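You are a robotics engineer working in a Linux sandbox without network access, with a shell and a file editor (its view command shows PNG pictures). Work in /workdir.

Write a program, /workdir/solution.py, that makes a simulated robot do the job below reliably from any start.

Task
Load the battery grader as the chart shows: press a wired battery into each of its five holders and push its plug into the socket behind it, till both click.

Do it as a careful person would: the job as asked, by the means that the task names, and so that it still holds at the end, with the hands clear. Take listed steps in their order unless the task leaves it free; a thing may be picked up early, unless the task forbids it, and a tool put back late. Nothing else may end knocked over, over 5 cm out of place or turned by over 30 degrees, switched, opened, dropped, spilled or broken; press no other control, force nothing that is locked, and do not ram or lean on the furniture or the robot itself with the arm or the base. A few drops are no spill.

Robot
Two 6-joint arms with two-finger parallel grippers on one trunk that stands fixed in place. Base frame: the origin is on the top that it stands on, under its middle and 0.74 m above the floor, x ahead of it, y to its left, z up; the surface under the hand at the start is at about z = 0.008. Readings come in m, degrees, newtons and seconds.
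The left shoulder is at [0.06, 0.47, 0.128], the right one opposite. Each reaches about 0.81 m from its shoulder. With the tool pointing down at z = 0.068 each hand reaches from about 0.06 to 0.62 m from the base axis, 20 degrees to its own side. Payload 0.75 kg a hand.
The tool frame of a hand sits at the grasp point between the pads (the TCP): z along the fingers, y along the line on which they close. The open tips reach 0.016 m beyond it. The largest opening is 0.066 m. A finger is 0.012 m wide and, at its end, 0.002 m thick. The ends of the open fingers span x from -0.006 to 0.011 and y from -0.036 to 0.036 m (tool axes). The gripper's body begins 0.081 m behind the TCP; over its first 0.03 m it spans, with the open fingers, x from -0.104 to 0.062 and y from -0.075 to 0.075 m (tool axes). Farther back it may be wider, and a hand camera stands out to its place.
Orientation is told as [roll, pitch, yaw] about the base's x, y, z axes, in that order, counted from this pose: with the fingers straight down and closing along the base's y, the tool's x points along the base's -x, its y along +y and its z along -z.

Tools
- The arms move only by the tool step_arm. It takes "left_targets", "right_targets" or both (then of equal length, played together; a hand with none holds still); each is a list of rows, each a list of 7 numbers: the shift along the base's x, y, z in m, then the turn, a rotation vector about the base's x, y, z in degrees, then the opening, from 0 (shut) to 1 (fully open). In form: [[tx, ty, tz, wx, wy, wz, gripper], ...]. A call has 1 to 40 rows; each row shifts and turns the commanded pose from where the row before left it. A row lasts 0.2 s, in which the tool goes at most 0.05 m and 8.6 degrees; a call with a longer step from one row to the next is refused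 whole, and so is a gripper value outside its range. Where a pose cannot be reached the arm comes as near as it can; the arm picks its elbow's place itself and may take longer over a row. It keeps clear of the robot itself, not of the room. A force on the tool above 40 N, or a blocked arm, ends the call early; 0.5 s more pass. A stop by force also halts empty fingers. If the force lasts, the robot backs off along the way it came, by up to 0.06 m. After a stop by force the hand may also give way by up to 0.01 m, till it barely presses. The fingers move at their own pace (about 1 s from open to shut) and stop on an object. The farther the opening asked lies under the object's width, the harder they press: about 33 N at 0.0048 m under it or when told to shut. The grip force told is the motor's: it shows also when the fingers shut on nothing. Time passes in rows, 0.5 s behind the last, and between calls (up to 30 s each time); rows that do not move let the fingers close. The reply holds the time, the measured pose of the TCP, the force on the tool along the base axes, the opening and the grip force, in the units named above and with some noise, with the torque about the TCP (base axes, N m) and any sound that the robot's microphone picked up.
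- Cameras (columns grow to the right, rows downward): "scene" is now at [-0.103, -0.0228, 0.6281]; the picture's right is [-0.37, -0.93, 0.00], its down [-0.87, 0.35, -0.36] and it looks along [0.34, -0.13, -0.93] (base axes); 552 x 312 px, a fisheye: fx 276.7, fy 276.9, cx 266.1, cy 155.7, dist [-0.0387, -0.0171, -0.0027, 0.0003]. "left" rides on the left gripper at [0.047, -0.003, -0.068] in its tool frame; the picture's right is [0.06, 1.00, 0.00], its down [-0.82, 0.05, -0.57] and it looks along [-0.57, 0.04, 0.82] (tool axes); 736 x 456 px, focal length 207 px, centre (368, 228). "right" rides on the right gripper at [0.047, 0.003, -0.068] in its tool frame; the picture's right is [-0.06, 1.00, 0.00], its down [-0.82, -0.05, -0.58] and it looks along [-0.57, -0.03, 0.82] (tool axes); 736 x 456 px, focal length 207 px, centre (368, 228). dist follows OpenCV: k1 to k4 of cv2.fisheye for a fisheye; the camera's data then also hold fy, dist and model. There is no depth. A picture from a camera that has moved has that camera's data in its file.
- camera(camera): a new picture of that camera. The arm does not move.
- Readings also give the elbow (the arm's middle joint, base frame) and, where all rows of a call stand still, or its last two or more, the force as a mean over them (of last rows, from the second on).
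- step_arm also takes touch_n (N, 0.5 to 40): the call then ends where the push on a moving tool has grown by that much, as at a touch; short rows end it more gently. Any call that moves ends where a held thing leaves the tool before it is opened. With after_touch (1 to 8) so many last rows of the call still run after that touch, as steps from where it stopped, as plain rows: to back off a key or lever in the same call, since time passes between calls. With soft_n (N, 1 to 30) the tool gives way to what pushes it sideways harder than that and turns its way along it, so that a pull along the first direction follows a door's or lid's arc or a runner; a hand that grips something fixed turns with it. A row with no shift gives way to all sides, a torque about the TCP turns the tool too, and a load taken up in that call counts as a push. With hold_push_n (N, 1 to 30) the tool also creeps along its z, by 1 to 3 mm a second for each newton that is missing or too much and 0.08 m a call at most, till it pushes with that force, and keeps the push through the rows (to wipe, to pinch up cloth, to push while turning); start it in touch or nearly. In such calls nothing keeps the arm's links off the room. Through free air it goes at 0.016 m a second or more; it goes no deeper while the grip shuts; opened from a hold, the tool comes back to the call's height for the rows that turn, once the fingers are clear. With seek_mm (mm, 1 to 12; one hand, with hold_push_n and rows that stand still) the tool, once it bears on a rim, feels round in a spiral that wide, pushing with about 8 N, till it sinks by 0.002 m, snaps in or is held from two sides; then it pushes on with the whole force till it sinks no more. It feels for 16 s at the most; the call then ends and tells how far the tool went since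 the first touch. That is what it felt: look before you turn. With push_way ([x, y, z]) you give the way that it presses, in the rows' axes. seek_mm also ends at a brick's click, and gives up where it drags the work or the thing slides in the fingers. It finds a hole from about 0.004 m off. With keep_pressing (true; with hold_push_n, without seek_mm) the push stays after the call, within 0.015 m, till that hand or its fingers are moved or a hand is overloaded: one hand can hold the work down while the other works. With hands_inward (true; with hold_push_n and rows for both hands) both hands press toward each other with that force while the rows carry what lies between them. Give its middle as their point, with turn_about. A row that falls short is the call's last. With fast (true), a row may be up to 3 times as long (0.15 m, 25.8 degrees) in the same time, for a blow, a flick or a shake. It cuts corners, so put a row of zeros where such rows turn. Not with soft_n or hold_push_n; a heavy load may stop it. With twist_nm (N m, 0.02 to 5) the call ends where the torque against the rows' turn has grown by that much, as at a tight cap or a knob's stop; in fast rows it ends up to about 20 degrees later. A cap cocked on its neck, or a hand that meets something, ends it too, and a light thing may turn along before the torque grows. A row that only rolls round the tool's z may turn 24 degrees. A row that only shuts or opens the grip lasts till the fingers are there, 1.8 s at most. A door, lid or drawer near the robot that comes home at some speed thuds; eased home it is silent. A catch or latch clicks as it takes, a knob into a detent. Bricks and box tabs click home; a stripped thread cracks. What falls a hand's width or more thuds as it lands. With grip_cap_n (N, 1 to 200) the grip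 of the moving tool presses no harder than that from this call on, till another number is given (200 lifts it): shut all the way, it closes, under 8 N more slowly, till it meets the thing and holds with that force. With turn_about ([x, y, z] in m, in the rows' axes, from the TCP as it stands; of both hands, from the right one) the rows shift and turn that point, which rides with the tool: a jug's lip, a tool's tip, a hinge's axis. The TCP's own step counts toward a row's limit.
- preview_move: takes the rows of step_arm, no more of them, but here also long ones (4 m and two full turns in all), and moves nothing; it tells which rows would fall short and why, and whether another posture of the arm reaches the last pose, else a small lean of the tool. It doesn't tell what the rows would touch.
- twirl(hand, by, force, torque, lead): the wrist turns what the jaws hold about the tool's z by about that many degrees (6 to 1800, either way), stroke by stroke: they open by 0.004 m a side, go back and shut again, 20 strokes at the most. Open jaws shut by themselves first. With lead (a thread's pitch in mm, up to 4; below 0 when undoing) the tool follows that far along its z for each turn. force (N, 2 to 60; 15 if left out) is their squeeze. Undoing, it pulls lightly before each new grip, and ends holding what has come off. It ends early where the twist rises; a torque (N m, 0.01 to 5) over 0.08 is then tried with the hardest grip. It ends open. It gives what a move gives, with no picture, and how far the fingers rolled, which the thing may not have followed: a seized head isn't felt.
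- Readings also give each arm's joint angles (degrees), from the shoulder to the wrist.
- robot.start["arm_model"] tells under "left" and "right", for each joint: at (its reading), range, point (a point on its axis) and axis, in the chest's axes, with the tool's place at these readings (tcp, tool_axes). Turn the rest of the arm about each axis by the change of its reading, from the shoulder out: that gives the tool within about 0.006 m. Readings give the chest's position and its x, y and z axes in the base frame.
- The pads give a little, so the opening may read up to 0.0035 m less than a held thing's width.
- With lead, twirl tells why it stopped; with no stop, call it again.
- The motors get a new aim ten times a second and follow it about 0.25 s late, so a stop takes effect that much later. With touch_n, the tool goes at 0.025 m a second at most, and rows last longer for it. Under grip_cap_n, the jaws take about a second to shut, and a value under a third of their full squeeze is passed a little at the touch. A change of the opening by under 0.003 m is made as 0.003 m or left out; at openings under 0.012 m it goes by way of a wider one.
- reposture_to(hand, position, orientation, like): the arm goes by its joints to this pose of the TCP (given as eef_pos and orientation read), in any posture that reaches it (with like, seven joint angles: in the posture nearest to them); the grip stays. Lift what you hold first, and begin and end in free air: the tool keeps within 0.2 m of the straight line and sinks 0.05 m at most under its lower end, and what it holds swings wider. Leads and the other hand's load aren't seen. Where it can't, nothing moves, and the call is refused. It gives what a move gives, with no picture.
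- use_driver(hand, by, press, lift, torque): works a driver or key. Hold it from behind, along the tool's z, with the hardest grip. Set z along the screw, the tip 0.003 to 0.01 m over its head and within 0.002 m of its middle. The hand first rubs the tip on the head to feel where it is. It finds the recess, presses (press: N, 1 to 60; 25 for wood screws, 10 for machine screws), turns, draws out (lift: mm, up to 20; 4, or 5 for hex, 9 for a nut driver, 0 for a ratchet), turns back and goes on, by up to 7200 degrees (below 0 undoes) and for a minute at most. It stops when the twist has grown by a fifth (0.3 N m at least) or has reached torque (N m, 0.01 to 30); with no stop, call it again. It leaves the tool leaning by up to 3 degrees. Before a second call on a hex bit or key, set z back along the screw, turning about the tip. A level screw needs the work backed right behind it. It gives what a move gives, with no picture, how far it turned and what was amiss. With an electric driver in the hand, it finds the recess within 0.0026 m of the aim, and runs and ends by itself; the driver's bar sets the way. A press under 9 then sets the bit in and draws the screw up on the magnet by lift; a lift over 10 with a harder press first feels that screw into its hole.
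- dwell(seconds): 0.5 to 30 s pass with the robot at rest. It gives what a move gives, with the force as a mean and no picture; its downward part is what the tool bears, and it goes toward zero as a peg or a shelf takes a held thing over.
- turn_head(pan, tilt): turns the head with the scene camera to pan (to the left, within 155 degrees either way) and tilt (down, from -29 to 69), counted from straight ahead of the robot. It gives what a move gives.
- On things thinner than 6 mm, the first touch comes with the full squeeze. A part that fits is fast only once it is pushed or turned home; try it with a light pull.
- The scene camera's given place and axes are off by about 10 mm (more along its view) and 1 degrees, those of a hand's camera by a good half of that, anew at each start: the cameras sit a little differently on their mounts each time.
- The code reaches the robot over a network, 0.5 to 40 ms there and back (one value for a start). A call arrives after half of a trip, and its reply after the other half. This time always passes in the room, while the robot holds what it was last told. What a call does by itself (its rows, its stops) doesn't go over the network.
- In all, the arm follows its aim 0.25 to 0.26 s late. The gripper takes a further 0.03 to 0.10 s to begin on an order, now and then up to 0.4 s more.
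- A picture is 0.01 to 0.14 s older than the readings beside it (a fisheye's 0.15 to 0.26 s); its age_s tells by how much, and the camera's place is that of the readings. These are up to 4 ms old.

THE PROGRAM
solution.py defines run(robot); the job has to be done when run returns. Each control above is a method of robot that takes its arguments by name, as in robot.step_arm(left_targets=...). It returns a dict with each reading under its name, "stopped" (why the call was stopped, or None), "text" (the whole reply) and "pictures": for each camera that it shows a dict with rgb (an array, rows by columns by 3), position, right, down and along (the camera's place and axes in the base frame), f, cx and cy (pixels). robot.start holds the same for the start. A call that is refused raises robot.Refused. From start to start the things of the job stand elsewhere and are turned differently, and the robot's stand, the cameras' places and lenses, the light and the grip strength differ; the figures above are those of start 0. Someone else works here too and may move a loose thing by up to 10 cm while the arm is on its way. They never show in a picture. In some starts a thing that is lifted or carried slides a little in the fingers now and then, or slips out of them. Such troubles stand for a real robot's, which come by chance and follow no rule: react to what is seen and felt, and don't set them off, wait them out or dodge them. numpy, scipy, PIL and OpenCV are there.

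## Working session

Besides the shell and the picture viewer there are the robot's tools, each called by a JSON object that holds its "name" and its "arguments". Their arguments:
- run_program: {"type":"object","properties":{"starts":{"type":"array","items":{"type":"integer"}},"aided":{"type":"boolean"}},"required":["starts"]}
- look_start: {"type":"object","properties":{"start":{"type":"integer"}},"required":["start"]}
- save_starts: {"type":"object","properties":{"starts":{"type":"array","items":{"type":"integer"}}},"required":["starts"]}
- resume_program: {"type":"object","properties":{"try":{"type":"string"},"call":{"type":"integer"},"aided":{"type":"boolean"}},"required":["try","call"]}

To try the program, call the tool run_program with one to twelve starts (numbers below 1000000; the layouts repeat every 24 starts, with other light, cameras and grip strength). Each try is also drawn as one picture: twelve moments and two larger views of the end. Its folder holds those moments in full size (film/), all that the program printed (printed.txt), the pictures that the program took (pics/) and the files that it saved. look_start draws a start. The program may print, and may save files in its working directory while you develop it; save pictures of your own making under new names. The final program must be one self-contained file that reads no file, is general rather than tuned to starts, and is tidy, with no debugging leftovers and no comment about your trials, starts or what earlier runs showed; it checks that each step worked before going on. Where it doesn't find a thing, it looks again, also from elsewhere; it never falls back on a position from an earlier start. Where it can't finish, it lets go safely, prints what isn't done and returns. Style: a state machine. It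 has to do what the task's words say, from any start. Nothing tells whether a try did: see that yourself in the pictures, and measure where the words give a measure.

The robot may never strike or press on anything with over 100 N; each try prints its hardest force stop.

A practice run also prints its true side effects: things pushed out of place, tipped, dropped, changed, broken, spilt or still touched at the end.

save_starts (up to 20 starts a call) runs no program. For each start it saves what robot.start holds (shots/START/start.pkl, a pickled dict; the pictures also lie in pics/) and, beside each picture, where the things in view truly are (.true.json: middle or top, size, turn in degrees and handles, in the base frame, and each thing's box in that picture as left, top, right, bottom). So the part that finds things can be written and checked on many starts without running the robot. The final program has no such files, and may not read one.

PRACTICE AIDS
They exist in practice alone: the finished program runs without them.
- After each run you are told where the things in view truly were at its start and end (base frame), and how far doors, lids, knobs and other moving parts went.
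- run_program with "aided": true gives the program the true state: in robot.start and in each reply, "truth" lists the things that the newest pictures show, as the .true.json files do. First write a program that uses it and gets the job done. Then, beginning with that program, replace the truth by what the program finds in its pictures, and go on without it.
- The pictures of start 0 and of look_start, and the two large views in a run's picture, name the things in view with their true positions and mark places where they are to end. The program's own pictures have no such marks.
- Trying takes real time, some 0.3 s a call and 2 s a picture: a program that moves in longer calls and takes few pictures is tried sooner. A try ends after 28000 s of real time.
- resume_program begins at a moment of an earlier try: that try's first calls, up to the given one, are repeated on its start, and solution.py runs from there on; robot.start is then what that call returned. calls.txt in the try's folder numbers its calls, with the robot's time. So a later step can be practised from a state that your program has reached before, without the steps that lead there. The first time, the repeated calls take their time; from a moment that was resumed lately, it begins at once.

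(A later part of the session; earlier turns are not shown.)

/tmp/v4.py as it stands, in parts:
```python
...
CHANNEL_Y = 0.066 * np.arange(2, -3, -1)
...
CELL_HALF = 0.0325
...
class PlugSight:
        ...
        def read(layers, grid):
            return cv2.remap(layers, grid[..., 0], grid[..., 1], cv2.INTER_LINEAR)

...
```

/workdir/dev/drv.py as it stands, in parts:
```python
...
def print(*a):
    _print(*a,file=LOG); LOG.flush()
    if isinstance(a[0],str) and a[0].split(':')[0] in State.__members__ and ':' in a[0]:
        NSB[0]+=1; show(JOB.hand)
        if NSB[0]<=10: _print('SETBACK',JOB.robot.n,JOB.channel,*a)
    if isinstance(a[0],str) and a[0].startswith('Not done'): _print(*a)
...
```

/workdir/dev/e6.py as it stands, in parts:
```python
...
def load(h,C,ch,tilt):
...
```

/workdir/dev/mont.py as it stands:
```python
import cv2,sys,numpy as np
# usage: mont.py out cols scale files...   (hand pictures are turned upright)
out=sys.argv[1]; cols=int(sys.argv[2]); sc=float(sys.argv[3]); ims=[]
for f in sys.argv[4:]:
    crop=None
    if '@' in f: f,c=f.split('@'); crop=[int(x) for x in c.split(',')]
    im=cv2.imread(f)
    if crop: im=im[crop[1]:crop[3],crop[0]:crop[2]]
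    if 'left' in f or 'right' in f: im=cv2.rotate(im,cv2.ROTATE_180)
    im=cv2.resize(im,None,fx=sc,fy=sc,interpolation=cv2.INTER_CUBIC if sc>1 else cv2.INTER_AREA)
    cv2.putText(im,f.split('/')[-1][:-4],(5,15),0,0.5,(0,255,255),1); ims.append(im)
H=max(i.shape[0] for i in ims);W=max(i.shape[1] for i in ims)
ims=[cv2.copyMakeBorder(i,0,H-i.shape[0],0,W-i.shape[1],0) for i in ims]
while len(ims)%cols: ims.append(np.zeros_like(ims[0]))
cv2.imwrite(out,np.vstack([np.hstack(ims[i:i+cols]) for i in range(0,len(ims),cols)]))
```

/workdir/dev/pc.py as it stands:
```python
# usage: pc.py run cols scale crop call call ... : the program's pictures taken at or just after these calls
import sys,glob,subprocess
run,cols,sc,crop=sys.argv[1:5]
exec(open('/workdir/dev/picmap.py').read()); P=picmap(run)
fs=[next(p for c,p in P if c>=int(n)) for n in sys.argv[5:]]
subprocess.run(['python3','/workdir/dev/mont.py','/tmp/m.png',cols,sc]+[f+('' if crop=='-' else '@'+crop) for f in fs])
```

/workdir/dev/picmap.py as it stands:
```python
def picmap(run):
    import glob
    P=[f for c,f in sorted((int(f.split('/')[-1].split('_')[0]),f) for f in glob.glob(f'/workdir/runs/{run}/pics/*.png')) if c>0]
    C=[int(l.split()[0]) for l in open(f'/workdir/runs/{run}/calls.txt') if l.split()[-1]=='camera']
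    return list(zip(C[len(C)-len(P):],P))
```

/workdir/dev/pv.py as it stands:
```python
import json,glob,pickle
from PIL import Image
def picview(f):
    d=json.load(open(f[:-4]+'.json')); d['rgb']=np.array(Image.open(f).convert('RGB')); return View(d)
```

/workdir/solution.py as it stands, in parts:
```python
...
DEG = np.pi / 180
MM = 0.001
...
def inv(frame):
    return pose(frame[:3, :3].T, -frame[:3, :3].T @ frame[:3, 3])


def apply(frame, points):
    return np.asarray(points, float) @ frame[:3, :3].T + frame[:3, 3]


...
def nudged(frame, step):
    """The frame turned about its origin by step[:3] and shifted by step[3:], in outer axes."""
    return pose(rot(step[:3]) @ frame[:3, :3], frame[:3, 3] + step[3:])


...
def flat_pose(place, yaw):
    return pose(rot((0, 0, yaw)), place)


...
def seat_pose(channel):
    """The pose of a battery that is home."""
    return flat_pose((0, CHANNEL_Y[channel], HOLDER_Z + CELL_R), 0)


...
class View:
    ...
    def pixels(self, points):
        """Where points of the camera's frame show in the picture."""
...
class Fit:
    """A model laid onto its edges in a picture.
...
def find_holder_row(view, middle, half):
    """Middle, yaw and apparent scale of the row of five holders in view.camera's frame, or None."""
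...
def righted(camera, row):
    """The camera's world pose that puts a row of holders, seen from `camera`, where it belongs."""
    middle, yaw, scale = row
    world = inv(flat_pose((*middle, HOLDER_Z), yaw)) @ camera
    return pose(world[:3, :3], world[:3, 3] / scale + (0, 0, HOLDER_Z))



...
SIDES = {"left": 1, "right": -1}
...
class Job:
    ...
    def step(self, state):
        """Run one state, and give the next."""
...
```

{"name": "run_program", "arguments": {"starts": [240088,360017,360018,360019,360020,360021,360022,240143]}}

```text
start 240088: the program ran to its end; ended at 1008 s after 961 calls; force stops 1, the hardest at 40 N; side effects: none; picture: runs/095_start240088/film.png
truly, at the start (base frame, m): red battery lead middle [0.248, 0.295, 0.003]; wired battery middle [0.153, 0.265, 0.009], turned -76.0 degrees; white lead plug middle [0.327, 0.308, 0.004], turned -76.0 degrees; red battery lead middle [0.454, 0.193, 0.003]; wired battery middle [0.372, 0.251, 0.009], turned -120.0 degrees; white lead plug middle [0.527, 0.161, 0.004], turned -120.0 degrees; red battery lead middle [0.283, 0.21, 0.006]; wired battery middle [0.235, 0.209, 0.009], turned 10.0 degrees; white lead plug middle [0.35, 0.161, 0.004], turned -116.0 degrees; red battery lead middle [0.331, -0.328, 0.003]; wired battery middle [0.231, -0.318, 0.009], turned -91.0 degrees; white lead plug middle [0.411, -0.32, 0.004], turned -91.0 degrees; red battery lead middle [0.332, -0.438, 0.003]; wired battery middle [0.232, -0.445, 0.009], turned -91.0 degrees; white lead plug middle [0.412, -0.449, 0.004], turned -91.0 degrees; loading chart middle [0.653, -0.1, 0.133], turned -90.0 degrees
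truly, at the end (base frame, m): red battery lead middle [0.401, 0.002, 0.021]; wired battery middle [0.33, -0.014, 0.021], turned -90.0 degrees; white lead plug middle [0.45, -0.014, 0.034], turned -90.0 degrees; red battery lead middle [0.407, -0.094, 0.021]; wired battery middle [0.331, -0.08, 0.021], turned -90.0 degrees; white lead plug middle [0.45, -0.08, 0.034], turned -90.0 degrees; red battery lead middle [0.391, 0.053, 0.033]; wired battery middle [0.33, 0.052, 0.023], turned -86.0 degrees; white lead plug middle [0.45, 0.052, 0.034], turned -90.0 degrees; red battery lead middle [0.401, -0.164, 0.022]; wired battery middle [0.329, -0.146, 0.021], turned -90.0 degrees; white lead plug middle [0.45, -0.146, 0.034], turned -91.0 degrees; red battery lead middle [0.404, -0.197, 0.021]; wired battery middle [0.329, -0.212, 0.021], turned -90.0 degrees; white lead plug middle [0.45, -0.212, 0.034], turned -90.0 degrees
PRESS_CELL: the battery did not click into its holder

start 360017: the program ran to its end; ended at 1038 s after 986 calls; force stops 1, the hardest at 40 N; side effects: none; picture: runs/095_start360017/film.png
truly, at the start (base frame, m): red battery lead middle [0.23, 0.396, 0.003]; wired battery middle [0.151, 0.334, 0.009], turned -56.0 degrees; white lead plug middle [0.299, 0.435, 0.004], turned -56.0 degrees; red battery lead middle [0.302, 0.229, 0.003]; wired battery middle [0.208, 0.264, 0.009], turned -115.0 degrees; white lead plug middle [0.37, 0.188, 0.004], turned -115.0 degrees; red battery lead middle [0.356, 0.278, 0.022]; wired battery middle [0.279, 0.289, 0.009], turned -102.0 degrees; white lead plug middle [0.41, 0.29, 0.004], turned -98.0 degrees; red battery lead middle [0.281, -0.309, 0.003]; wired battery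 middle [0.18, -0.314, 0.009], turned -82.0 degrees; white lead plug middle [0.358, -0.288, 0.004], turned -82.0 degrees; red battery lead middle [0.41, -0.414, 0.003]; wired battery middle [0.309, -0.412, 0.009], turned -96.0 degrees; loading chart middle [0.671, 0.082, 0.133], turned -91.0 degrees
truly, at the end (base frame, m): red battery lead middle [0.401, 0.054, 0.024]; wired battery middle [0.331, 0.036, 0.021], turned -90.0 degrees; white lead plug middle [0.45, 0.036, 0.034], turned -90.0 degrees; red battery lead middle [0.401, -0.013, 0.023]; wired battery middle [0.329, -0.03, 0.021], turned -90.0 degrees; white lead plug middle [0.45, -0.03, 0.034], turned -90.0 degrees; red battery lead middle [0.396, 0.092, 0.041]; wired battery middle [0.329, 0.102, 0.021], turned -90.0 degrees; white lead plug middle [0.45, 0.102, 0.034], turned -90.0 degrees; red battery lead middle [0.401, -0.114, 0.022]; wired battery middle [0.329, -0.096, 0.021], turned -90.0 degrees; white lead plug middle [0.45, -0.096, 0.034], turned -90.0 degrees; red battery lead middle [0.405, -0.147, 0.021]; wired battery middle [0.33, -0.162, 0.021], turned -90.0 degrees; white lead plug middle [0.45, -0.162, 0.034], turned -90.0 degrees
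PRESS_CELL: the battery did not click into its holder
PRESS_CELL: the battery does not get over its holder
PICK_PLUG: the plug is no longer where it was
PICK_PLUG: the fingers do not get around it

start 360018: the program ran to its end; ended at 839 s after 798 calls; force stops 0; side effects: none; picture: runs/095_start360018/film.png
truly, at the start (base frame, m): red battery lead middle [0.262, 0.335, 0.003]; wired battery middle [0.17, 0.297, 0.009], turned -72.0 degrees; white lead plug middle [0.34, 0.353, 0.004], turned -72.0 degrees; red battery lead middle [0.364, 0.223, 0.003]; wired battery middle [0.271, 0.259, 0.009], turned -106.0 degrees; white lead plug middle [0.444, 0.211, 0.004], turned -106.0 degrees; red battery lead middle [0.368, 0.23, 0.004]; wired battery middle [0.286, 0.172, 0.009], turned -59.0 degrees; white lead plug middle [0.441, 0.264, 0.004], turned -59.0 degrees; red battery lead middle [0.206, -0.335, 0.003]; wired battery middle [0.107, -0.317, 0.009], turned -95.0 degrees; white lead plug middle [0.286, -0.332, 0.004], turned -95.0 degrees; red battery lead middle [0.355, -0.434, 0.003]; wired battery middle [0.258, -0.459, 0.009], turned -80.0 degrees; white lead plug middle [0.435, -0.429, 0.004], turned -80.0 degrees; loading chart middle [0.614, -0.143, 0.133], turned -92.0 degrees
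truly, at the end (base frame, m): red battery lead middle [0.352, 0.068, 0.021]; wired battery middle [0.28, 0.052, 0.021], turned -90.0 degrees; white lead plug middle [0.4, 0.052, 0.034], turned -90.0 degrees; red battery lead middle [0.354, -0.03, 0.021]; wired battery middle [0.279, -0.014, 0.021], turned -90.0 degrees; white lead plug middle [0.4, -0.014, 0.034], turned -90.0 degrees; red battery lead middle [0.351, -0.063, 0.022]; wired battery middle [0.279, -0.08, 0.021], turned -90.0 degrees; white lead plug middle [0.4, -0.08, 0.034], turned -90.0 degrees; red battery lead middle [0.351, -0.165, 0.025]; wired battery middle [0.28, -0.146, 0.021], turned -90.0 degrees; white lead plug middle [0.4, -0.146, 0.034], turned -90.0 degrees; red battery lead middle [0.355, -0.197, 0.021]; wired battery middle [0.28, -0.212, 0.021], turned -90.0 degrees; white lead plug middle [0.4, -0.212, 0.034], turned -90.0 degrees

start 360019: the program ran to its end; ended at 784 s after 758 calls; force stops 0; side effects: none; picture: runs/095_start360019/film.png
truly, at the start (base frame, m): red battery lead middle [0.414, 0.378, 0.003]; wired battery middle [0.322, 0.339, 0.009], turned -71.0 degrees; white lead plug middle [0.491, 0.398, 0.004], turned -71.0 degrees; red battery lead middle [0.315, 0.269, 0.003]; wired battery middle [0.215, 0.273, 0.009], turned -87.0 degrees; white lead plug middle [0.394, 0.283, 0.004], turned -87.0 degrees; red battery lead middle [0.336, 0.162, 0.003]; wired battery middle [0.242, 0.129, 0.009], turned -75.0 degrees; white lead plug middle [0.415, 0.174, 0.004], turned -75.0 degrees; red battery lead middle [0.188, -0.323, 0.003]; wired battery middle [0.092, -0.295, 0.009], turned -101.0 degrees; white lead plug middle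 [0.268, -0.329, 0.004], turned -101.0 degrees; red battery lead middle [0.359, -0.356, 0.003]; wired battery middle [0.276, -0.412, 0.009], turned -61.0 degrees; white lead plug middle [0.433, -0.325, 0.004], turned -61.0 degrees; loading chart middle [0.61, -0.071, 0.133], turned -90.0 degrees
truly, at the end (base frame, m): red battery lead middle [0.352, 0.068, 0.021]; wired battery middle [0.28, 0.052, 0.021], turned -90.0 degrees; white lead plug middle [0.4, 0.052, 0.034], turned -90.0 degrees; red battery lead middle [0.355, -0.029, 0.021]; wired battery middle [0.28, -0.014, 0.021], turned -90.0 degrees; white lead plug middle [0.4, -0.014, 0.034], turned -90.0 degrees; red battery lead middle [0.351, -0.063, 0.022]; wired battery middle [0.28, -0.08, 0.021], turned -90.0 degrees; white lead plug middle [0.4, -0.08, 0.034], turned -90.0 degrees; red battery lead middle [0.351, -0.164, 0.022]; wired battery middle [0.28, -0.146, 0.021], turned -90.0 degrees; white lead plug middle [0.4, -0.146, 0.034], turned -90.0 degrees; red battery lead middle [0.354, -0.198, 0.021]; wired battery middle [0.279, -0.212, 0.021], turned -90.0 degrees; white lead plug middle [0.4, -0.212, 0.034], turned -90.0 degrees; lanyard box middle [0.65, 0.66, 0.038], turned -92.0 degrees

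start 360020: the program ran to its end; ended at 794 s after 754 calls; force stops 0; side effects: none; picture: runs/095_start360020/film.png
truly, at the start (base frame, m): red battery lead middle [0.405, 0.294, 0.003]; wired battery middle [0.306, 0.309, 0.009], turned -103.0 degrees; white lead plug middle [0.481, 0.27, 0.004], turned -103.0 degrees; red battery lead middle [0.202, 0.114, 0.003]; wired battery middle [0.102, 0.12, 0.009], turned -88.0 degrees; white lead plug middle [0.281, 0.126, 0.004], turned -88.0 degrees; red battery lead middle [0.298, 0.242, 0.003]; wired battery middle [0.23, 0.239, 0.009], turned -120.0 degrees; white lead plug middle [0.36, 0.238, 0.004], turned -86.0 degrees; red battery lead middle [0.348, -0.39, 0.003]; wired battery middle [0.251, -0.367, 0.009], turned -98.0 degrees; white lead plug middle [0.428, -0.392, 0.004], turned -98.0 degrees; red battery lead middle [0.28, -0.382, 0.008]; wired battery middle [0.186, -0.386, 0.009], turned -122.0 degrees; white lead plug middle [0.359, -0.357, 0.004], turned -89.0 degrees; loading chart middle [0.614, -0.073, 0.133], turned -89.0 degrees
truly, at the end (base frame, m): red battery lead middle [0.351, 0.002, 0.021]; wired battery middle [0.28, -0.014, 0.021], turned -90.0 degrees; white lead plug middle [0.4, -0.014, 0.034], turned -90.0 degrees; red battery lead middle [0.355, -0.095, 0.021]; wired battery middle [0.281, -0.08, 0.021], turned -90.0 degrees; white lead plug middle [0.4, -0.08, 0.034], turned -90.0 degrees; red battery lead middle [0.351, 0.072, 0.027]; wired battery middle [0.281, 0.052, 0.021], turned -90.0 degrees; white lead plug middle [0.4, 0.052, 0.034], turned -90.0 degrees; red battery lead middle [0.352, -0.164, 0.025]; wired battery middle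 [0.279, -0.146, 0.021], turned -90.0 degrees; white lead plug middle [0.4, -0.146, 0.034], turned -90.0 degrees; red battery lead middle [0.349, -0.199, 0.024]; wired battery middle [0.279, -0.212, 0.021], turned -90.0 degrees; white lead plug middle [0.399, -0.212, 0.034], turned -90.0 degrees; lanyard box middle [0.65, 0.66, 0.038], turned -92.0 degrees

start 360021: the program ran to its end; ended at 1108 s after 1063 calls; force stops 0; side effects: none; picture: runs/095_start360021/film.png
truly, at the start (base frame, m): red battery lead middle [0.039, 0.303, 0.003]; wired battery middle [-0.055, 0.268, 0.009], turned -74.0 degrees; white lead plug middle [0.117, 0.318, 0.004], turned -74.0 degrees; wired battery middle [0.02, 0.347, 0.009], turned -107.0 degrees; wired battery middle [-0.017, 0.163, 0.009], turned -72.0 degrees; wired battery middle [-0.02, -0.171, 0.009], turned -114.0 degrees; white lead plug middle [0.145, -0.243, 0.004], turned -114.0 degrees; wired battery middle [0.027, -0.26, 0.009], turned -88.0 degrees; white lead plug middle [0.206, -0.255, 0.004], turned -88.0 degrees; loading chart middle [0.453, -0.012, 0.133], turned -90.0 degrees
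truly, at the end (base frame, m): red battery lead middle [0.203, 0.119, 0.019]; wired battery middle [0.131, 0.102, 0.021], turned -90.0 degrees; white lead plug middle [0.25, 0.102, 0.034], turned -90.0 degrees; red battery lead middle [0.205, 0.021, 0.021]; wired battery middle [0.13, 0.036, 0.021], turned -90.0 degrees; white lead plug middle [0.25, 0.036, 0.034], turned -90.0 degrees; red battery lead middle [0.199, -0.017, 0.025]; wired battery middle [0.131, -0.03, 0.022], turned -90.0 degrees; white lead plug middle [0.25, -0.03, 0.034], turned -90.0 degrees; red battery lead middle [0.201, -0.114, 0.021]; wired battery middle [0.13, -0.096, 0.021], turned -90.0 degrees; white lead plug middle [0.25, -0.096, 0.034], turned -90.0 degrees; red battery lead middle [0.202, -0.178, 0.021]; wired battery middle [0.131, -0.162, 0.021], turned -90.0 degrees; white lead plug middle [0.25, -0.162, 0.034], turned -90.0 degrees; lanyard box middle [0.5, 0.71, 0.038], turned -92.0 degrees
TOUCH_PANEL: the plug does not get to the panel
PICK_PLUG: the fingers do not get around it

start 360022: the program ran to its end; ended at 748 s after 735 calls; force stops 0; side effects: none; picture: runs/095_start360022/film.png
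truly, at the start (base frame, m): red battery lead middle [0.292, 0.378, 0.003]; wired battery middle [0.193, 0.387, 0.009], turned -99.0 degrees; white lead plug middle [0.37, 0.358, 0.004], turned -99.0 degrees; red battery lead middle [0.391, 0.299, 0.003]; wired battery middle [0.293, 0.279, 0.009], turned -73.0 degrees; white lead plug middle [0.464, 0.332, 0.004], turned -73.0 degrees; red battery lead middle [0.254, 0.195, 0.003]; wired battery middle [0.16, 0.161, 0.009], turned -75.0 degrees; white lead plug middle [0.333, 0.207, 0.004], turned -75.0 degrees; red battery lead middle [0.294, -0.311, 0.003]; wired battery middle [0.194, -0.315, 0.009], turned -83.0 degrees; white lead plug middle [0.372, -0.292, 0.004], turned -83.0 degrees; red battery lead middle [0.354, -0.291, 0.007]; wired battery middle [0.28, -0.306, 0.011], turned -48.0 degrees; white lead plug middle [0.41, -0.309, 0.004], turned -60.0 degrees; loading chart middle [0.658, -0.048, 0.133], turned -91.0 degrees
truly, at the end (base frame, m): red battery lead middle [0.401, 0.118, 0.021]; wired battery middle [0.329, 0.102, 0.021], turned -90.0 degrees; white lead plug middle [0.45, 0.102, 0.034], turned -89.0 degrees; red battery lead middle [0.404, 0.021, 0.021]; wired battery middle [0.328, 0.036, 0.021], turned -90.0 degrees; white lead plug middle [0.45, 0.036, 0.034], turned -90.0 degrees; red battery lead middle [0.401, -0.013, 0.022]; wired battery middle [0.33, -0.03, 0.021], turned -90.0 degrees; white lead plug middle [0.45, -0.03, 0.034], turned -90.0 degrees; red battery lead middle [0.402, -0.114, 0.021]; wired battery middle [0.33, -0.096, 0.021], turned -90.0 degrees; white lead plug middle [0.45, -0.096, 0.034], turned -90.0 degrees; red battery lead middle [0.406, -0.153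, 0.024]; wired battery middle [0.329, -0.162, 0.021], turned -90.0 degrees; white lead plug middle [0.45, -0.162, 0.034], turned -90.0 degrees

start 240143: the program ran to its end; ended at 844 s after 839 calls; force stops 0; side effects: none; picture: runs/095_start240143/film.png
truly, at the start (base frame, m): red battery lead middle [0.483, 0.322, 0.003]; wired battery middle [0.385, 0.34, 0.009], turned -104.0 degrees; white lead plug middle [0.559, 0.296, 0.004], turned -104.0 degrees; red battery lead middle [0.418, 0.192, 0.004]; wired battery middle [0.321, 0.219, 0.009], turned -110.0 degrees; white lead plug middle [0.489, 0.157, 0.004], turned -110.0 degrees; red battery lead middle [0.471, 0.211, 0.003]; wired battery middle [0.387, 0.156, 0.009], turned -62.0 degrees; white lead plug middle [0.545, 0.241, 0.004], turned -62.0 degrees; red battery lead middle [0.294, -0.285, 0.003]; wired battery middle [0.197, -0.261, 0.009], turned -99.0 degrees; white lead plug middle [0.374, -0.289, 0.004], turned -99.0 degrees; red battery lead middle [0.364, -0.428, 0.003]; wired battery middle [0.264, -0.433, 0.009], turned -92.0 degrees; white lead plug middle [0.444, -0.441, 0.004], turned -92.0 degrees; loading chart middle [0.655, -0.091, 0.133], turned -89.0 degrees
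truly, at the end (base frame, m): red battery lead middle [0.402, 0.068, 0.021]; wired battery middle [0.33, 0.052, 0.021], turned -90.0 degrees; white lead plug middle [0.45, 0.052, 0.034], turned -90.0 degrees; red battery lead middle [0.4, 0.002, 0.028]; wired battery middle [0.329, -0.014, 0.021], turned -90.0 degrees; white lead plug middle [0.45, -0.014, 0.034], turned -90.0 degrees; red battery lead middle [0.401, -0.063, 0.021]; wired battery middle [0.329, -0.08, 0.022], turned -90.0 degrees; white lead plug middle [0.45, -0.08, 0.034], turned -90.0 degrees; red battery lead middle [0.401, -0.164, 0.021]; wired battery middle [0.33, -0.146, 0.021], turned -90.0 degrees; white lead plug middle [0.45, -0.146, 0.034], turned -90.0 degrees; red battery lead middle [0.405, -0.198, 0.022]; wired battery middle [0.33, -0.212, 0.021], turned -90.0 degrees; white lead plug middle [0.45, -0.212, 0.034], turned -90.0 degrees
```

```bash
cd /workdir; cat > dev/seq.py <<'E'
import sys
exec(open('/workdir/dev/picmap.py').read())
run=sys.argv[1]; P=dict(picmap(run)); s='0  '
for l in open(f'/workdir/runs/{run}/calls.txt'):
    n=int(l.split()[0]); k=l.split()[3]
    if n%100==0: s+=f'\n{n} '
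    s+='!' if len(l.split())>4 else {'step_arm':'.','preview_move':'p','turn_head':'h','reposture_to':'U'}.get(k) or P[n].split('_')[-1][0].upper()
print(s)
E
python3 dev/seq.py 095_start240088; awk 'NF>4' runs/095_start240088/calls.txt | head
```

```text
0  ..hS.L.L.L.L...R.R.R.R..hSp.Rp.Rp.Rp.Rp.Rp.Rp.Rp.Rp.Rp.R..p.Lp.Lp.Lp.Lp.Lp.Lp.Lp.Lp.Lp.Lp.Lp.Lp.Lp.
100 Lp.L..p.R..R.........R.R...................hSp.L..L..........L.L.......................L......hSp.Rp
200 .Rp.Rp.Rp.R.p.R..R........R.R....................hSp.L.L...........L.L...........................hSp
300 pp.R..R........R.R...................hSp.L...L......L.L................p.Lp.Lp.Lp.Lp.L..p..R........
400 .R..p.Lp.Lp.Lp.Lp.Lp.Lp.Lp.Lp..L...................p.Lp.Lp.Lp.Lp.Lp..L..................p.Lp.L.p.Lp.
500 Lp.L.p.Lp.Lp.L.p..L..L..........L...............L.......................p.Rp.R.p.Rp.Rp.Rp..R..R.....
600 .R..............R......................p.Rp.R.p.Rp.Rp.Rp..R...R......R................R.............
700 ........p.Rp.R.p.Rp.Rp.Rp..R.R........R..............R.......................p.Rp.R.p.Rp.Rp.Rp.Rp.Rp
800 .Rp..R................p.Rp.R.p.Rp.Rp.Rp..R..R.......R..............R........................p.Lp.Lp.
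900 Lp.L..p.Rp.R.p.Rp.R.p.Rp.R.p.Rp.Rp.Rp.R.p.Rp.R.p.Rp.R.p.Rp.R..
```

```bash
cd /workdir; python3 dev/pc.py 095_start240088 3 0.66 - 373 376 406 409 453 456 897 900 903
```

```text
(no output)
```

View /tmp/m.png

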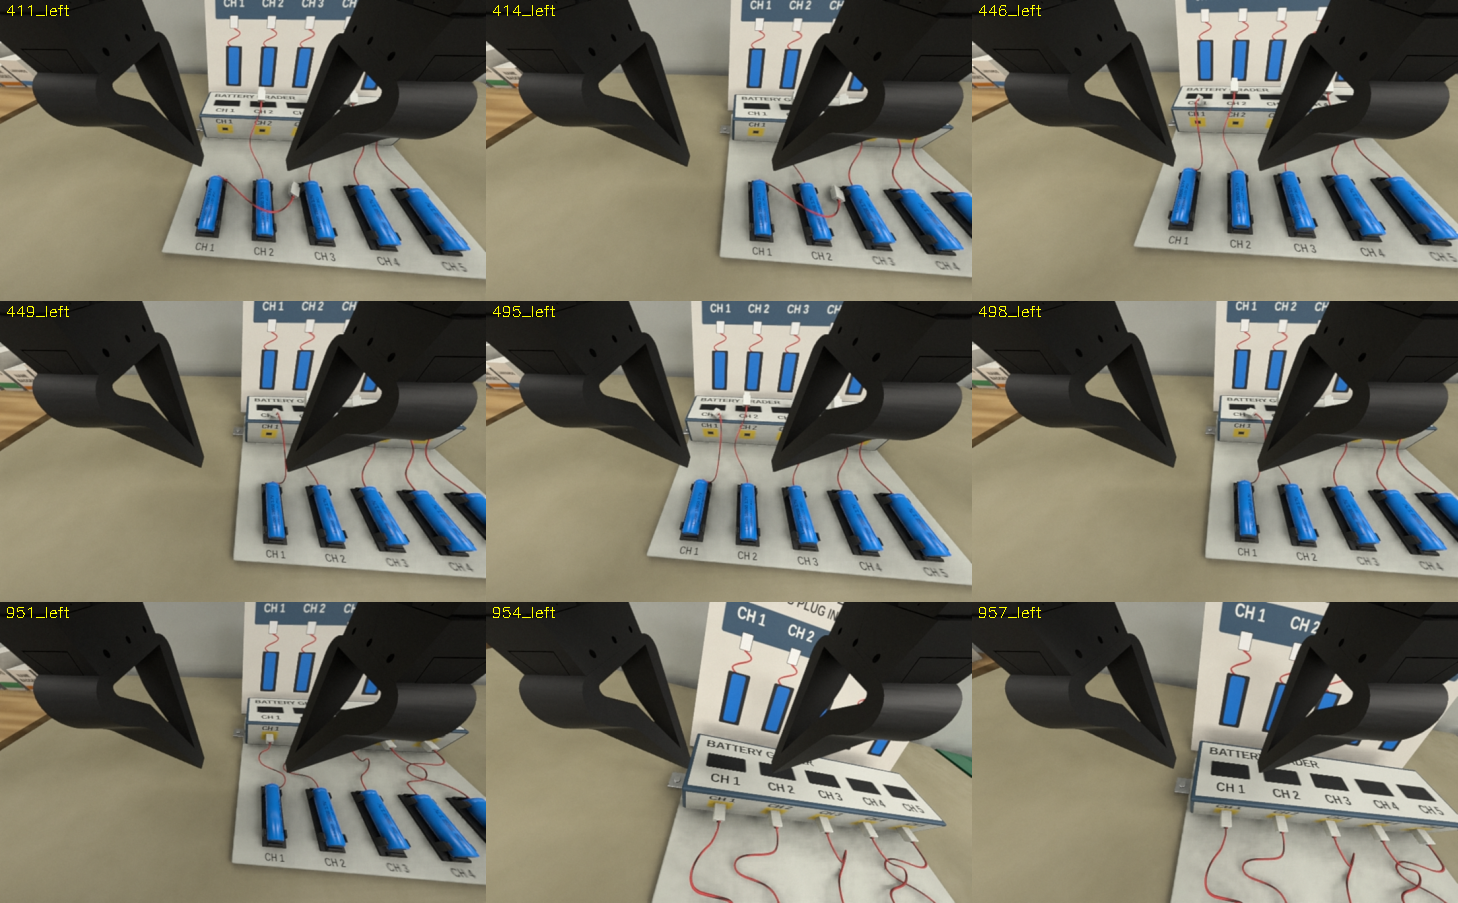

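```bash
cd /workdir; cat > dev/seat.py <<'E'
exec(open('/workdir/solution.py').read())
exec(open('/workdir/dev/pv.py').read()); exec(open('/workdir/dev/picmap.py').read())
def locate(f,fix):
    v=picview(f); g0=fix[0]@v.told@fix[1]; best=None
    rng=np.random.default_rng(0)
    for k in range(40):
        g=nudged(g0,rng.normal(size=6)*np.r_[[1.5*DEG]*3,[0.005]*3]*(k>0))
        fit=Fit(v,grader_outline,g,np.eye(4),np.r_[[4*DEG]*3,[12*MM]*3],(14,8,5,3,2),g[:3,3])
        if best is None or fit.count>best[0]: best=fit.count,inv(fit.pose)@g
        if best[0]>75: break
    g=best[1]; fit=Fit(v,grader_outline,g,np.eye(4),np.r_[[1*DEG]*3,[3*MM]*3],(6,3,2),g[:3,3])
    v.camera=inv(fit.pose)@g; v.count=fit.count; return v
def fixes(run):
    P=picmap(run); s=picview(P[0][1]); s.camera=s.told; row=find_holder_row(s,(0.28,0),(0.3,0.4)); st=inv(flat_pose((*row[0],0),row[1])); F={}
    for side in SIDES:
        for c,f in P:
            if side in f:
                v=picview(f); v.camera=st@v.told; r=find_holder_row(v,(0,0),(0.12,0.25))
                if r is None: continue
                g=righted(v.camera,r); fit=Fit(v,grader_outline,g,np.eye(4),np.r_[[4*DEG]*3,[12*MM]*3],(8,5,3,2),g[:3,3])
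                F[side]=st,inv(st@v.told)@inv(fit.pose)@g; break
    return F
def measure(v,ch):
    return Fit(v,cell_outline,v.camera,seat_pose(ch),[1e-4,10*DEG,0.3*DEG,2*MM,0.2*MM,5*MM],(12,6,3,2))
E
cat > /tmp/t6.py <<'E'
exec(open('/workdir/dev/seat.py').read())
run='095_start240088'; P=picmap(run); F=fixes(run); ims=[]
for n in (373,376,406,409,453,456,490,493,574,577,894,897,908,911,922,925):
    c,f=next(p for p in P if p[0]>=n); side=f[:-4].split('_')[-1]; v=locate(f,F[side])
    fs=[measure(v,ch) for ch in range(3)]
    print(c,side[0],v.count,'camy %4d'%(v.camera[1,3]*1e3),' | '.join('x %4.1f z %4.1f pitch %4.1f n %d'%(f.step[3]/MM,f.step[5]/MM,-f.step[1]/DEG,f.count) for f in fs))
    if n in (373,406,490,894,908,922):
        p=v.pixels(apply(inv(v.camera),np.array([0,0.1,0.02]))).astype(int); im=v.rgb[max(p[1]-60,0):p[1]+60,max(p[0]-80,0):p[0]+80,::-1]
        ims.append(cv2.resize(im,(480,360),interpolation=cv2.INTER_CUBIC)[::-1,::-1])
cv2.imwrite('/tmp/m.png',np.vstack([np.hstack(ims[:3]),np.hstack(ims[3:])]))
E
python3 /tmp/t6.py
```

```text
373 l 126 camy   88 x -0.6 z  0.5 pitch -1.4 n 49 | x  0.6 z -0.3 pitch -5.3 n 45 | x  0.2 z  0.5 pitch -0.4 n 44
376 l 98 camy  168 x -0.0 z  0.4 pitch -3.1 n 50 | x  0.1 z  0.3 pitch -1.1 n 38 | x  0.9 z  0.7 pitch -0.7 n 40
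406 l 124 camy   89 x -0.7 z  0.7 pitch -0.8 n 54 | x -1.6 z  1.5 pitch -0.9 n 55 | x  0.1 z  0.6 pitch -0.2 n 47
409 l 99 camy  168 x -0.2 z  0.6 pitch -2.6 n 52 | x -0.2 z  0.3 pitch -1.0 n 45 | x  0.7 z  0.7 pitch -0.6 n 36
453 l 132 camy   87 x  0.7 z -0.1 pitch -2.7 n 52 | x  0.6 z -0.3 pitch -6.2 n 51 | x  0.7 z  0.2 pitch -1.5 n 47
456 l 100 camy  168 x  0.3 z  0.7 pitch -1.9 n 51 | x -0.4 z  0.4 pitch -1.3 n 44 | x  0.8 z  0.7 pitch -0.7 n 40
490 l 138 camy   88 x  0.8 z  0.9 pitch -0.5 n 53 | x  0.5 z  0.0 pitch -5.7 n 51 | x  0.5 z  0.3 pitch -1.0 n 44
493 l 85 camy  171 x  0.3 z  1.2 pitch  0.2 n 51 | x  0.4 z  0.5 pitch -0.8 n 34 | x  0.8 z  0.7 pitch -0.6 n 37
574 r 153 camy   35 x  0.4 z  1.9 pitch  1.7 n 44 | x  0.7 z -0.4 pitch -3.5 n 51 | x  0.6 z  0.6 pitch -1.5 n 51
577 r 130 camy   97 x  1.1 z  1.1 pitch -1.0 n 52 | x  0.9 z -0.4 pitch -4.1 n 50 | x  0.5 z  0.7 pitch -0.5 n 44
894 l 99 camy   90 x  0.4 z  1.0 pitch  0.1 n 51 | x  0.9 z -0.2 pitch -6.0 n 50 | x  0.4 z  0.7 pitch -0.7 n 46
897 l 83 camy  167 x  0.5 z  0.6 pitch  0.2 n 52 | x -0.1 z  0.3 pitch -1.0 n 45 | x  1.0 z  0.7 pitch -0.3 n 42
908 r 113 camy   33 x  0.3 z  1.9 pitch  1.7 n 48 | x  0.3 z -0.1 pitch -2.3 n 50 | x  0.9 z  0.8 pitch -1.8 n 51
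911 r 107 camy  100 x  1.4 z  0.9 pitch -1.6 n 51 | x -0.6 z  1.0 pitch -1.6 n 53 | x  0.6 z  1.0 pitch -0.7 n 44
922 r 113 camy  -35 x  0.2 z  2.2 pitch  1.3 n 51 | x -0.2 z  0.8 pitch -0.7 n 53 | x  1.3 z  0.2 pitch -1.1 n 56
925 r 127 camy   47 x  0.3 z  1.8 pitch  1.4 n 46 | x  0.8 z -0.5 pitch -4.1 n 53 | x  1.0 z  0.5 pitch -1.1 n 51
```

View /tmp/m.png

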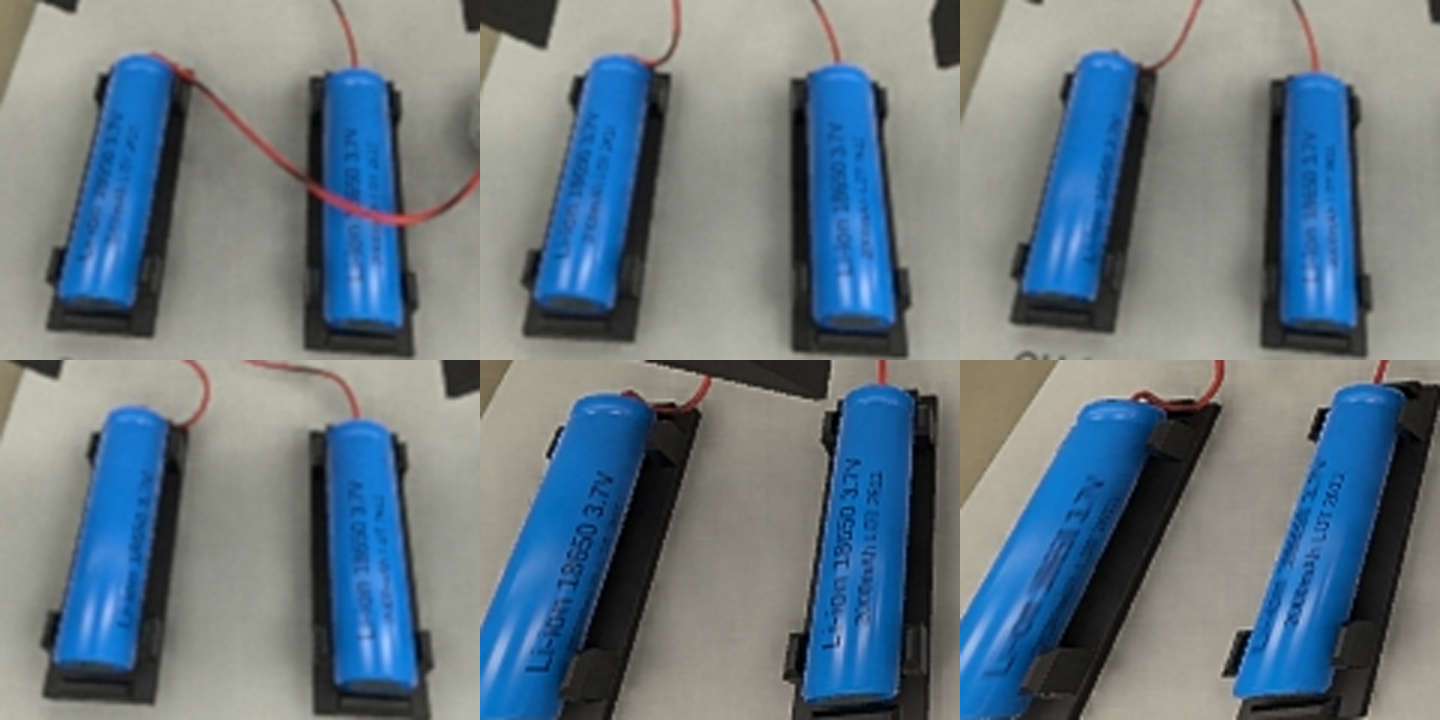

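```bash
cd /workdir; grep -n "LEAD_STEP =" src/*.py; sed -n '/^def trace_lead/,/^def /p' src/b_wlead.py | head -12; cat > /tmp/t7.py <<'E'
exec(open('/workdir/dev/seat.py').read())
def one(run):
    P=picmap(run); F=fixes(run); out=[]
    for c,f in P[-26:]:
        side=f[:-4].split('_')[-1]
        if side=='scene': continue
        g=F[side][0]@picview(f).told@F[side][1]
        if abs(g[0,3]+0.055)>0.035: continue
        v=locate(f,F[side])
        if v.count<60: continue
        for ch in range(5):
            m=measure(v,ch); z=m.step[5]/MM; p=-m.step[1]*CELL_HALF/MM
            out.append((int(run.split('start')[1]),c,ch,v.camera[1,3],v.camera[1,3]-CHANNEL_Y[ch],z+p,z-p,m.count,v.count,m.step[3]/MM))
    return out
from multiprocessing import Pool
runs=[r.split('/')[-1] for r in sorted(glob.glob('/workdir/runs/08[3-7]_*')+glob.glob('/workdir/runs/09[2-5]_*')) if '086_start720029' not in r and glob.glob(r+'/calls.txt')]
print(len(runs))
with Pool(2) as p: D=np.array(sum(p.map(one,runs),[]))
np.save('/tmp/seat.npy',D)
E
time OMP_NUM_THREADS=1 timeout 560 python3 /tmp/t7.py; cat > /tmp/t8.py <<'E'
import numpy as np
np.set_printoptions(suppress=True,precision=2,linewidth=150)
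D=np.load('/tmp/seat.npy'); bad=(D[:,0]==240088)&(D[:,2]==0); G=D[~bad]; o=np.abs(G[:,4])
for a,b in ((0.015,0.05),(0.05,0.08),(0.08,0.12),(0.12,0.15),(0.15,0.19),(0.19,0.26)):
    S=G[(o>a)&(o<=b)]; print(a,b,len(S),'lead end',np.percentile(S[:,5],[0.5,5,50,95,99.5]),'free end',np.percentile(S[:,6],[0.5,5,50,95,99.5]),'n',np.percentile(S[:,7],[0.5,5,50]))
print(D[bad][:,1:])
E
python3 /tmp/t8.py
```

```text
src/b_wlead.py:6:LEAD_STEP = LEAD_LENGTH / LEAD_STEPS
def trace_lead(views, cell, thorough=False, others=()):
    """Follow the lead from a battery's +x end through several pictures, by a beam search, past the traces of others.

    Gives the best trace of each likely length, the best of all first: its points, and the mean
    log odds of a step in one picture. A thorough search is wider, and also goes on under what covers the lead.
    """
    layers = [lead_odds(view) for view in views]
    for (view, layer), other in product(zip(views, layers), others):
        pixels = np.clip(view.pixels(apply(inv(view.camera), other)), -9999, 9999)
        cv2.polylines(layer, [pixels.round().astype(np.int32)], False, (0, 0), 5)
    places = apply(cell, (CELL_HALF, 0, 0) + 1.5 * MM * GRID[GRID[:, 0] == 0])
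    ways = np.tile(cell[:3, 0], (len(places), 1))
61
0.015 0.05 1007 lead end [-4.46 -3.33 -0.7   0.66  1.32] free end [-0.33  0.36  1.46  3.1   4.56] n [44. 50. 52.]
0.05 0.08 81 lead end [-0.86 -0.07  0.26  0.83  1.07] free end [0.   0.   0.78 1.32 1.4 ] n [ 0.  0. 39.]
0.08 0.12 792 lead end [-0.74 -0.4   0.17  0.63  1.08] free end [0.   0.41 0.97 1.43 1.71] n [31.87 38.   46.  ]
0.12 0.15 80 lead end [-0.04  0.    0.42  0.98  1.24] free end [0.   0.   0.76 1.07 1.13] n [ 0.  0. 36.]
0.15 0.19 546 lead end [-0.05  0.11  0.48  0.83  1.48] free end [-0.14  0.15  0.77  1.24  1.53] n [ 0. 34. 45.]
0.19 0.26 382 lead end [-0.13  0.    0.65  0.95  1.49] free end [-1.64  0.    0.82  1.49  1.99] n [ 0.  0. 37.]
[[894.     0.     0.09  -0.04   1.02   0.91  51.    99.     0.35]
 [897.     0.     0.17   0.04   0.75   0.52  52.    83.     0.52]
 [908.     0.     0.03  -0.1    2.91   0.96  48.   113.     0.35]
 [911.     0.     0.1   -0.03   0.05   1.82  51.   107.     1.36]
 [922.     0.    -0.04  -0.17   2.91   1.43  51.   113.     0.15]
 [925.     0.     0.05  -0.08   2.54   0.98  46.   127.     0.3 ]
 [935.     0.    -0.1   -0.23   3.07   1.46  39.    96.     0.21]
 [938.     0.    -0.02  -0.15   3.01   1.16  51.   124.     0.2 ]
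 [949.     0.    -0.17  -0.3    4.66  -2.49   8.    76.     0.81]
 [952.     0.    -0.08  -0.22   3.25   1.3   40.   111.     0.12]]
real	1m10.630s
user	2m9.390s
sys	0m1.345s
```

```bash
cd /workdir; cat >> /tmp/t8.py <<'E'
S=G[(o>0.075)&(o<0.19)&(G[:,7]>25)]; L=[]
for k in {(a,b) for a,b in S[:,[0,2]]}:
    T=S[(S[:,0]==k[0])&(S[:,2]==k[1])]; L.append((*k,len(T),np.median(T[:,5]),np.median(T[:,6])))
L=np.array(L); print(L[np.argsort(-L[:,3])[:6]]); print(L[np.argsort(-L[:,4])[:4]])
E
python3 /tmp/t8.py | tail -10; sed -n 1,8p src/b_wlead.py; cat dev/drv.py; cat dev/mk.sh; grep -n "mending\|MEND" src/*.py; sed -n '/def check_cell/,/# The plugs/p;/def roll_cell/,/def come_to_plug/p' src/e_job.py | grep -n "note\|keep"
```

```text
[[360021.        2.        6.        1.92      0.87]
 [360045.        0.        4.        1.26      1.49]
 [  4819.        3.        1.        1.14      0.81]
 [720021.        0.        4.        0.97      1.25]
 [  4815.        2.        4.        0.95      1.01]
 [240005.        2.        6.        0.94      1.17]]
[[240101.        2.        6.        0.59      1.64]
 [360045.        0.        4.        1.26      1.49]
 [360017.        1.        5.        0.75      1.44]
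 [360017.        4.        4.        0.16      1.42]]


# ---------------------------------------------------------------------------- leads

LEAD_STEPS = 36
LEAD_STEP = LEAD_LENGTH / LEAD_STEPS
BENDS = np.array([(0.0, 0.0)] + [(angle * np.cos(turn), angle * np.sin(turn))
                                 for ring, angle in enumerate(np.array([7, 15, 27, 43, 62]) * DEG)
import copy
NSB=[0]; DATA=[]; JOB=None; SAVED={}; TRAIL=[]; STOP=None
LOG=open('log.txt','w'); _print=print
def print(*a):
    _print(*a,file=LOG); LOG.flush()
    if isinstance(a[0],str) and a[0].split(':')[0] in State.__members__ and ':' in a[0]:
        NSB[0]+=1; show(JOB.hand)
        if NSB[0]<=10: _print('SETBACK',JOB.robot.n,JOB.channel,*a)
    if isinstance(a[0],str) and a[0].startswith('Not done'): _print(*a)
def note(*a): print('   ',*a)
KEEP=('held','pinched','home','pregrasp','plug')
def keep(tag,P,views):
    if tag in KEEP: DATA.append((tag,P,[packed(v,JOB.hand) for v in views]))
def frozen(job,state):
    d={k:v for k,v in job.__dict__.items() if k not in('robot','hands','hand','loose','seated','battery','views')}
    N=lambda b:dict(b.__dict__); d['bats']=([N(b) for b in job.loose],{k:N(b) for k,b in job.seated.items()},job.battery and N(job.battery))
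    hs={}
    for s,h in job.hands.items():
        e={k:v for k,v in h.__dict__.items() if k not in('robot','chain','slack','last_fit')}
        e['reply']={k:v for k,v in h.reply.items() if k not in('pictures','truth')}
        hs[s]=(e,copy.deepcopy(h.chain.__dict__),copy.deepcopy(h.slack.__dict__))
    return pickle.dumps((state.name,d,hs,job.hand.side))
def thawed(robot,blob):
    name,d,hs,side=pickle.loads(blob); job=Job(robot); lo,se,ba=d.pop('bats'); job.__dict__.update(d); job.hands={}
    def B(e): b=Battery(e['spot'],e['side']); b.__dict__.update(e); return b
    job.loose=[B(e) for e in lo]; job.seated={k:B(e) for k,e in se.items()}; job.battery=ba and B(ba)
    for s,(e,c,k) in hs.items():
        h=Hand.__new__(Hand); h.__dict__.update(e); h.robot=robot; h.chain=Chain.__new__(Chain); h.chain.__dict__.update(c); h.slack=Slack(); h.slack.__dict__.update(k); job.hands[s]=h
    job.hand=job.hands[side]; return job,State[name]
def run(robot):
    global JOB
    if 'RESUME' in globals():
        Hand.__init__=lambda s,*a:None
        JOB,state=thawed(Logged(robot,RESUME[0]),zlib.decompress(base64.b64decode(RESUME[1])))
    else: JOB,state=Job(Logged(robot)),State.FIND_GRADER
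    job=JOB
    try:
        while state:
            print(state.name,job.robot.n,job.hand.side,job.channel); SAVED[job.robot.n]=frozen(job,state)
            if STOP and STOP(job,state): break
            state=job.step(state)
    finally: pickle.dump(DATA,open('data.pkl','wb')); pickle.dump(SAVED,open('states.pkl','wb')); _print('seated',sorted(job.seated),'plugged',job.plugged,'MB',__import__('resource').getrusage(0).ru_maxrss//1024)
_relax=Hand.relax
def relax(s):
    if TRAIL: note(' '.join(TRAIL)); TRAIL.clear()
    _relax(s)
Hand.relax=relax
#!/bin/sh
cd /workdir; cat src/[a-e]_*.py "$@" > solution.py; python3 -m py_compile solution.py
src/e_job.py:8:                      "MEND FINISH")
src/e_job.py:146:        self.battery = self.channel = self.plug = self.lead = self.views = self.held = self.mending = None
src/e_job.py:584:            self.mending = self.holding(cell, inv(tip_pose(CELL_HOLD, 0, 15 * DEG))), CELL_GRIP, RESEATING_FORCES
src/e_job.py:585:            return State.MEND
src/e_job.py:798:            self.mending = shifted(home, x=-gap) @ tip_pose((0.007, 0, -0.0045), 0, 30 * DEG), PLUG_GRIP, PLUG_FORCES
src/e_job.py:799:            return State.MEND
src/e_job.py:807:        tool, widths, forces = self.mending
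13:        note("seat", pp(inv(seat) @ cell), [fit.count for fit in fits], round(rise / MM, 1))
```

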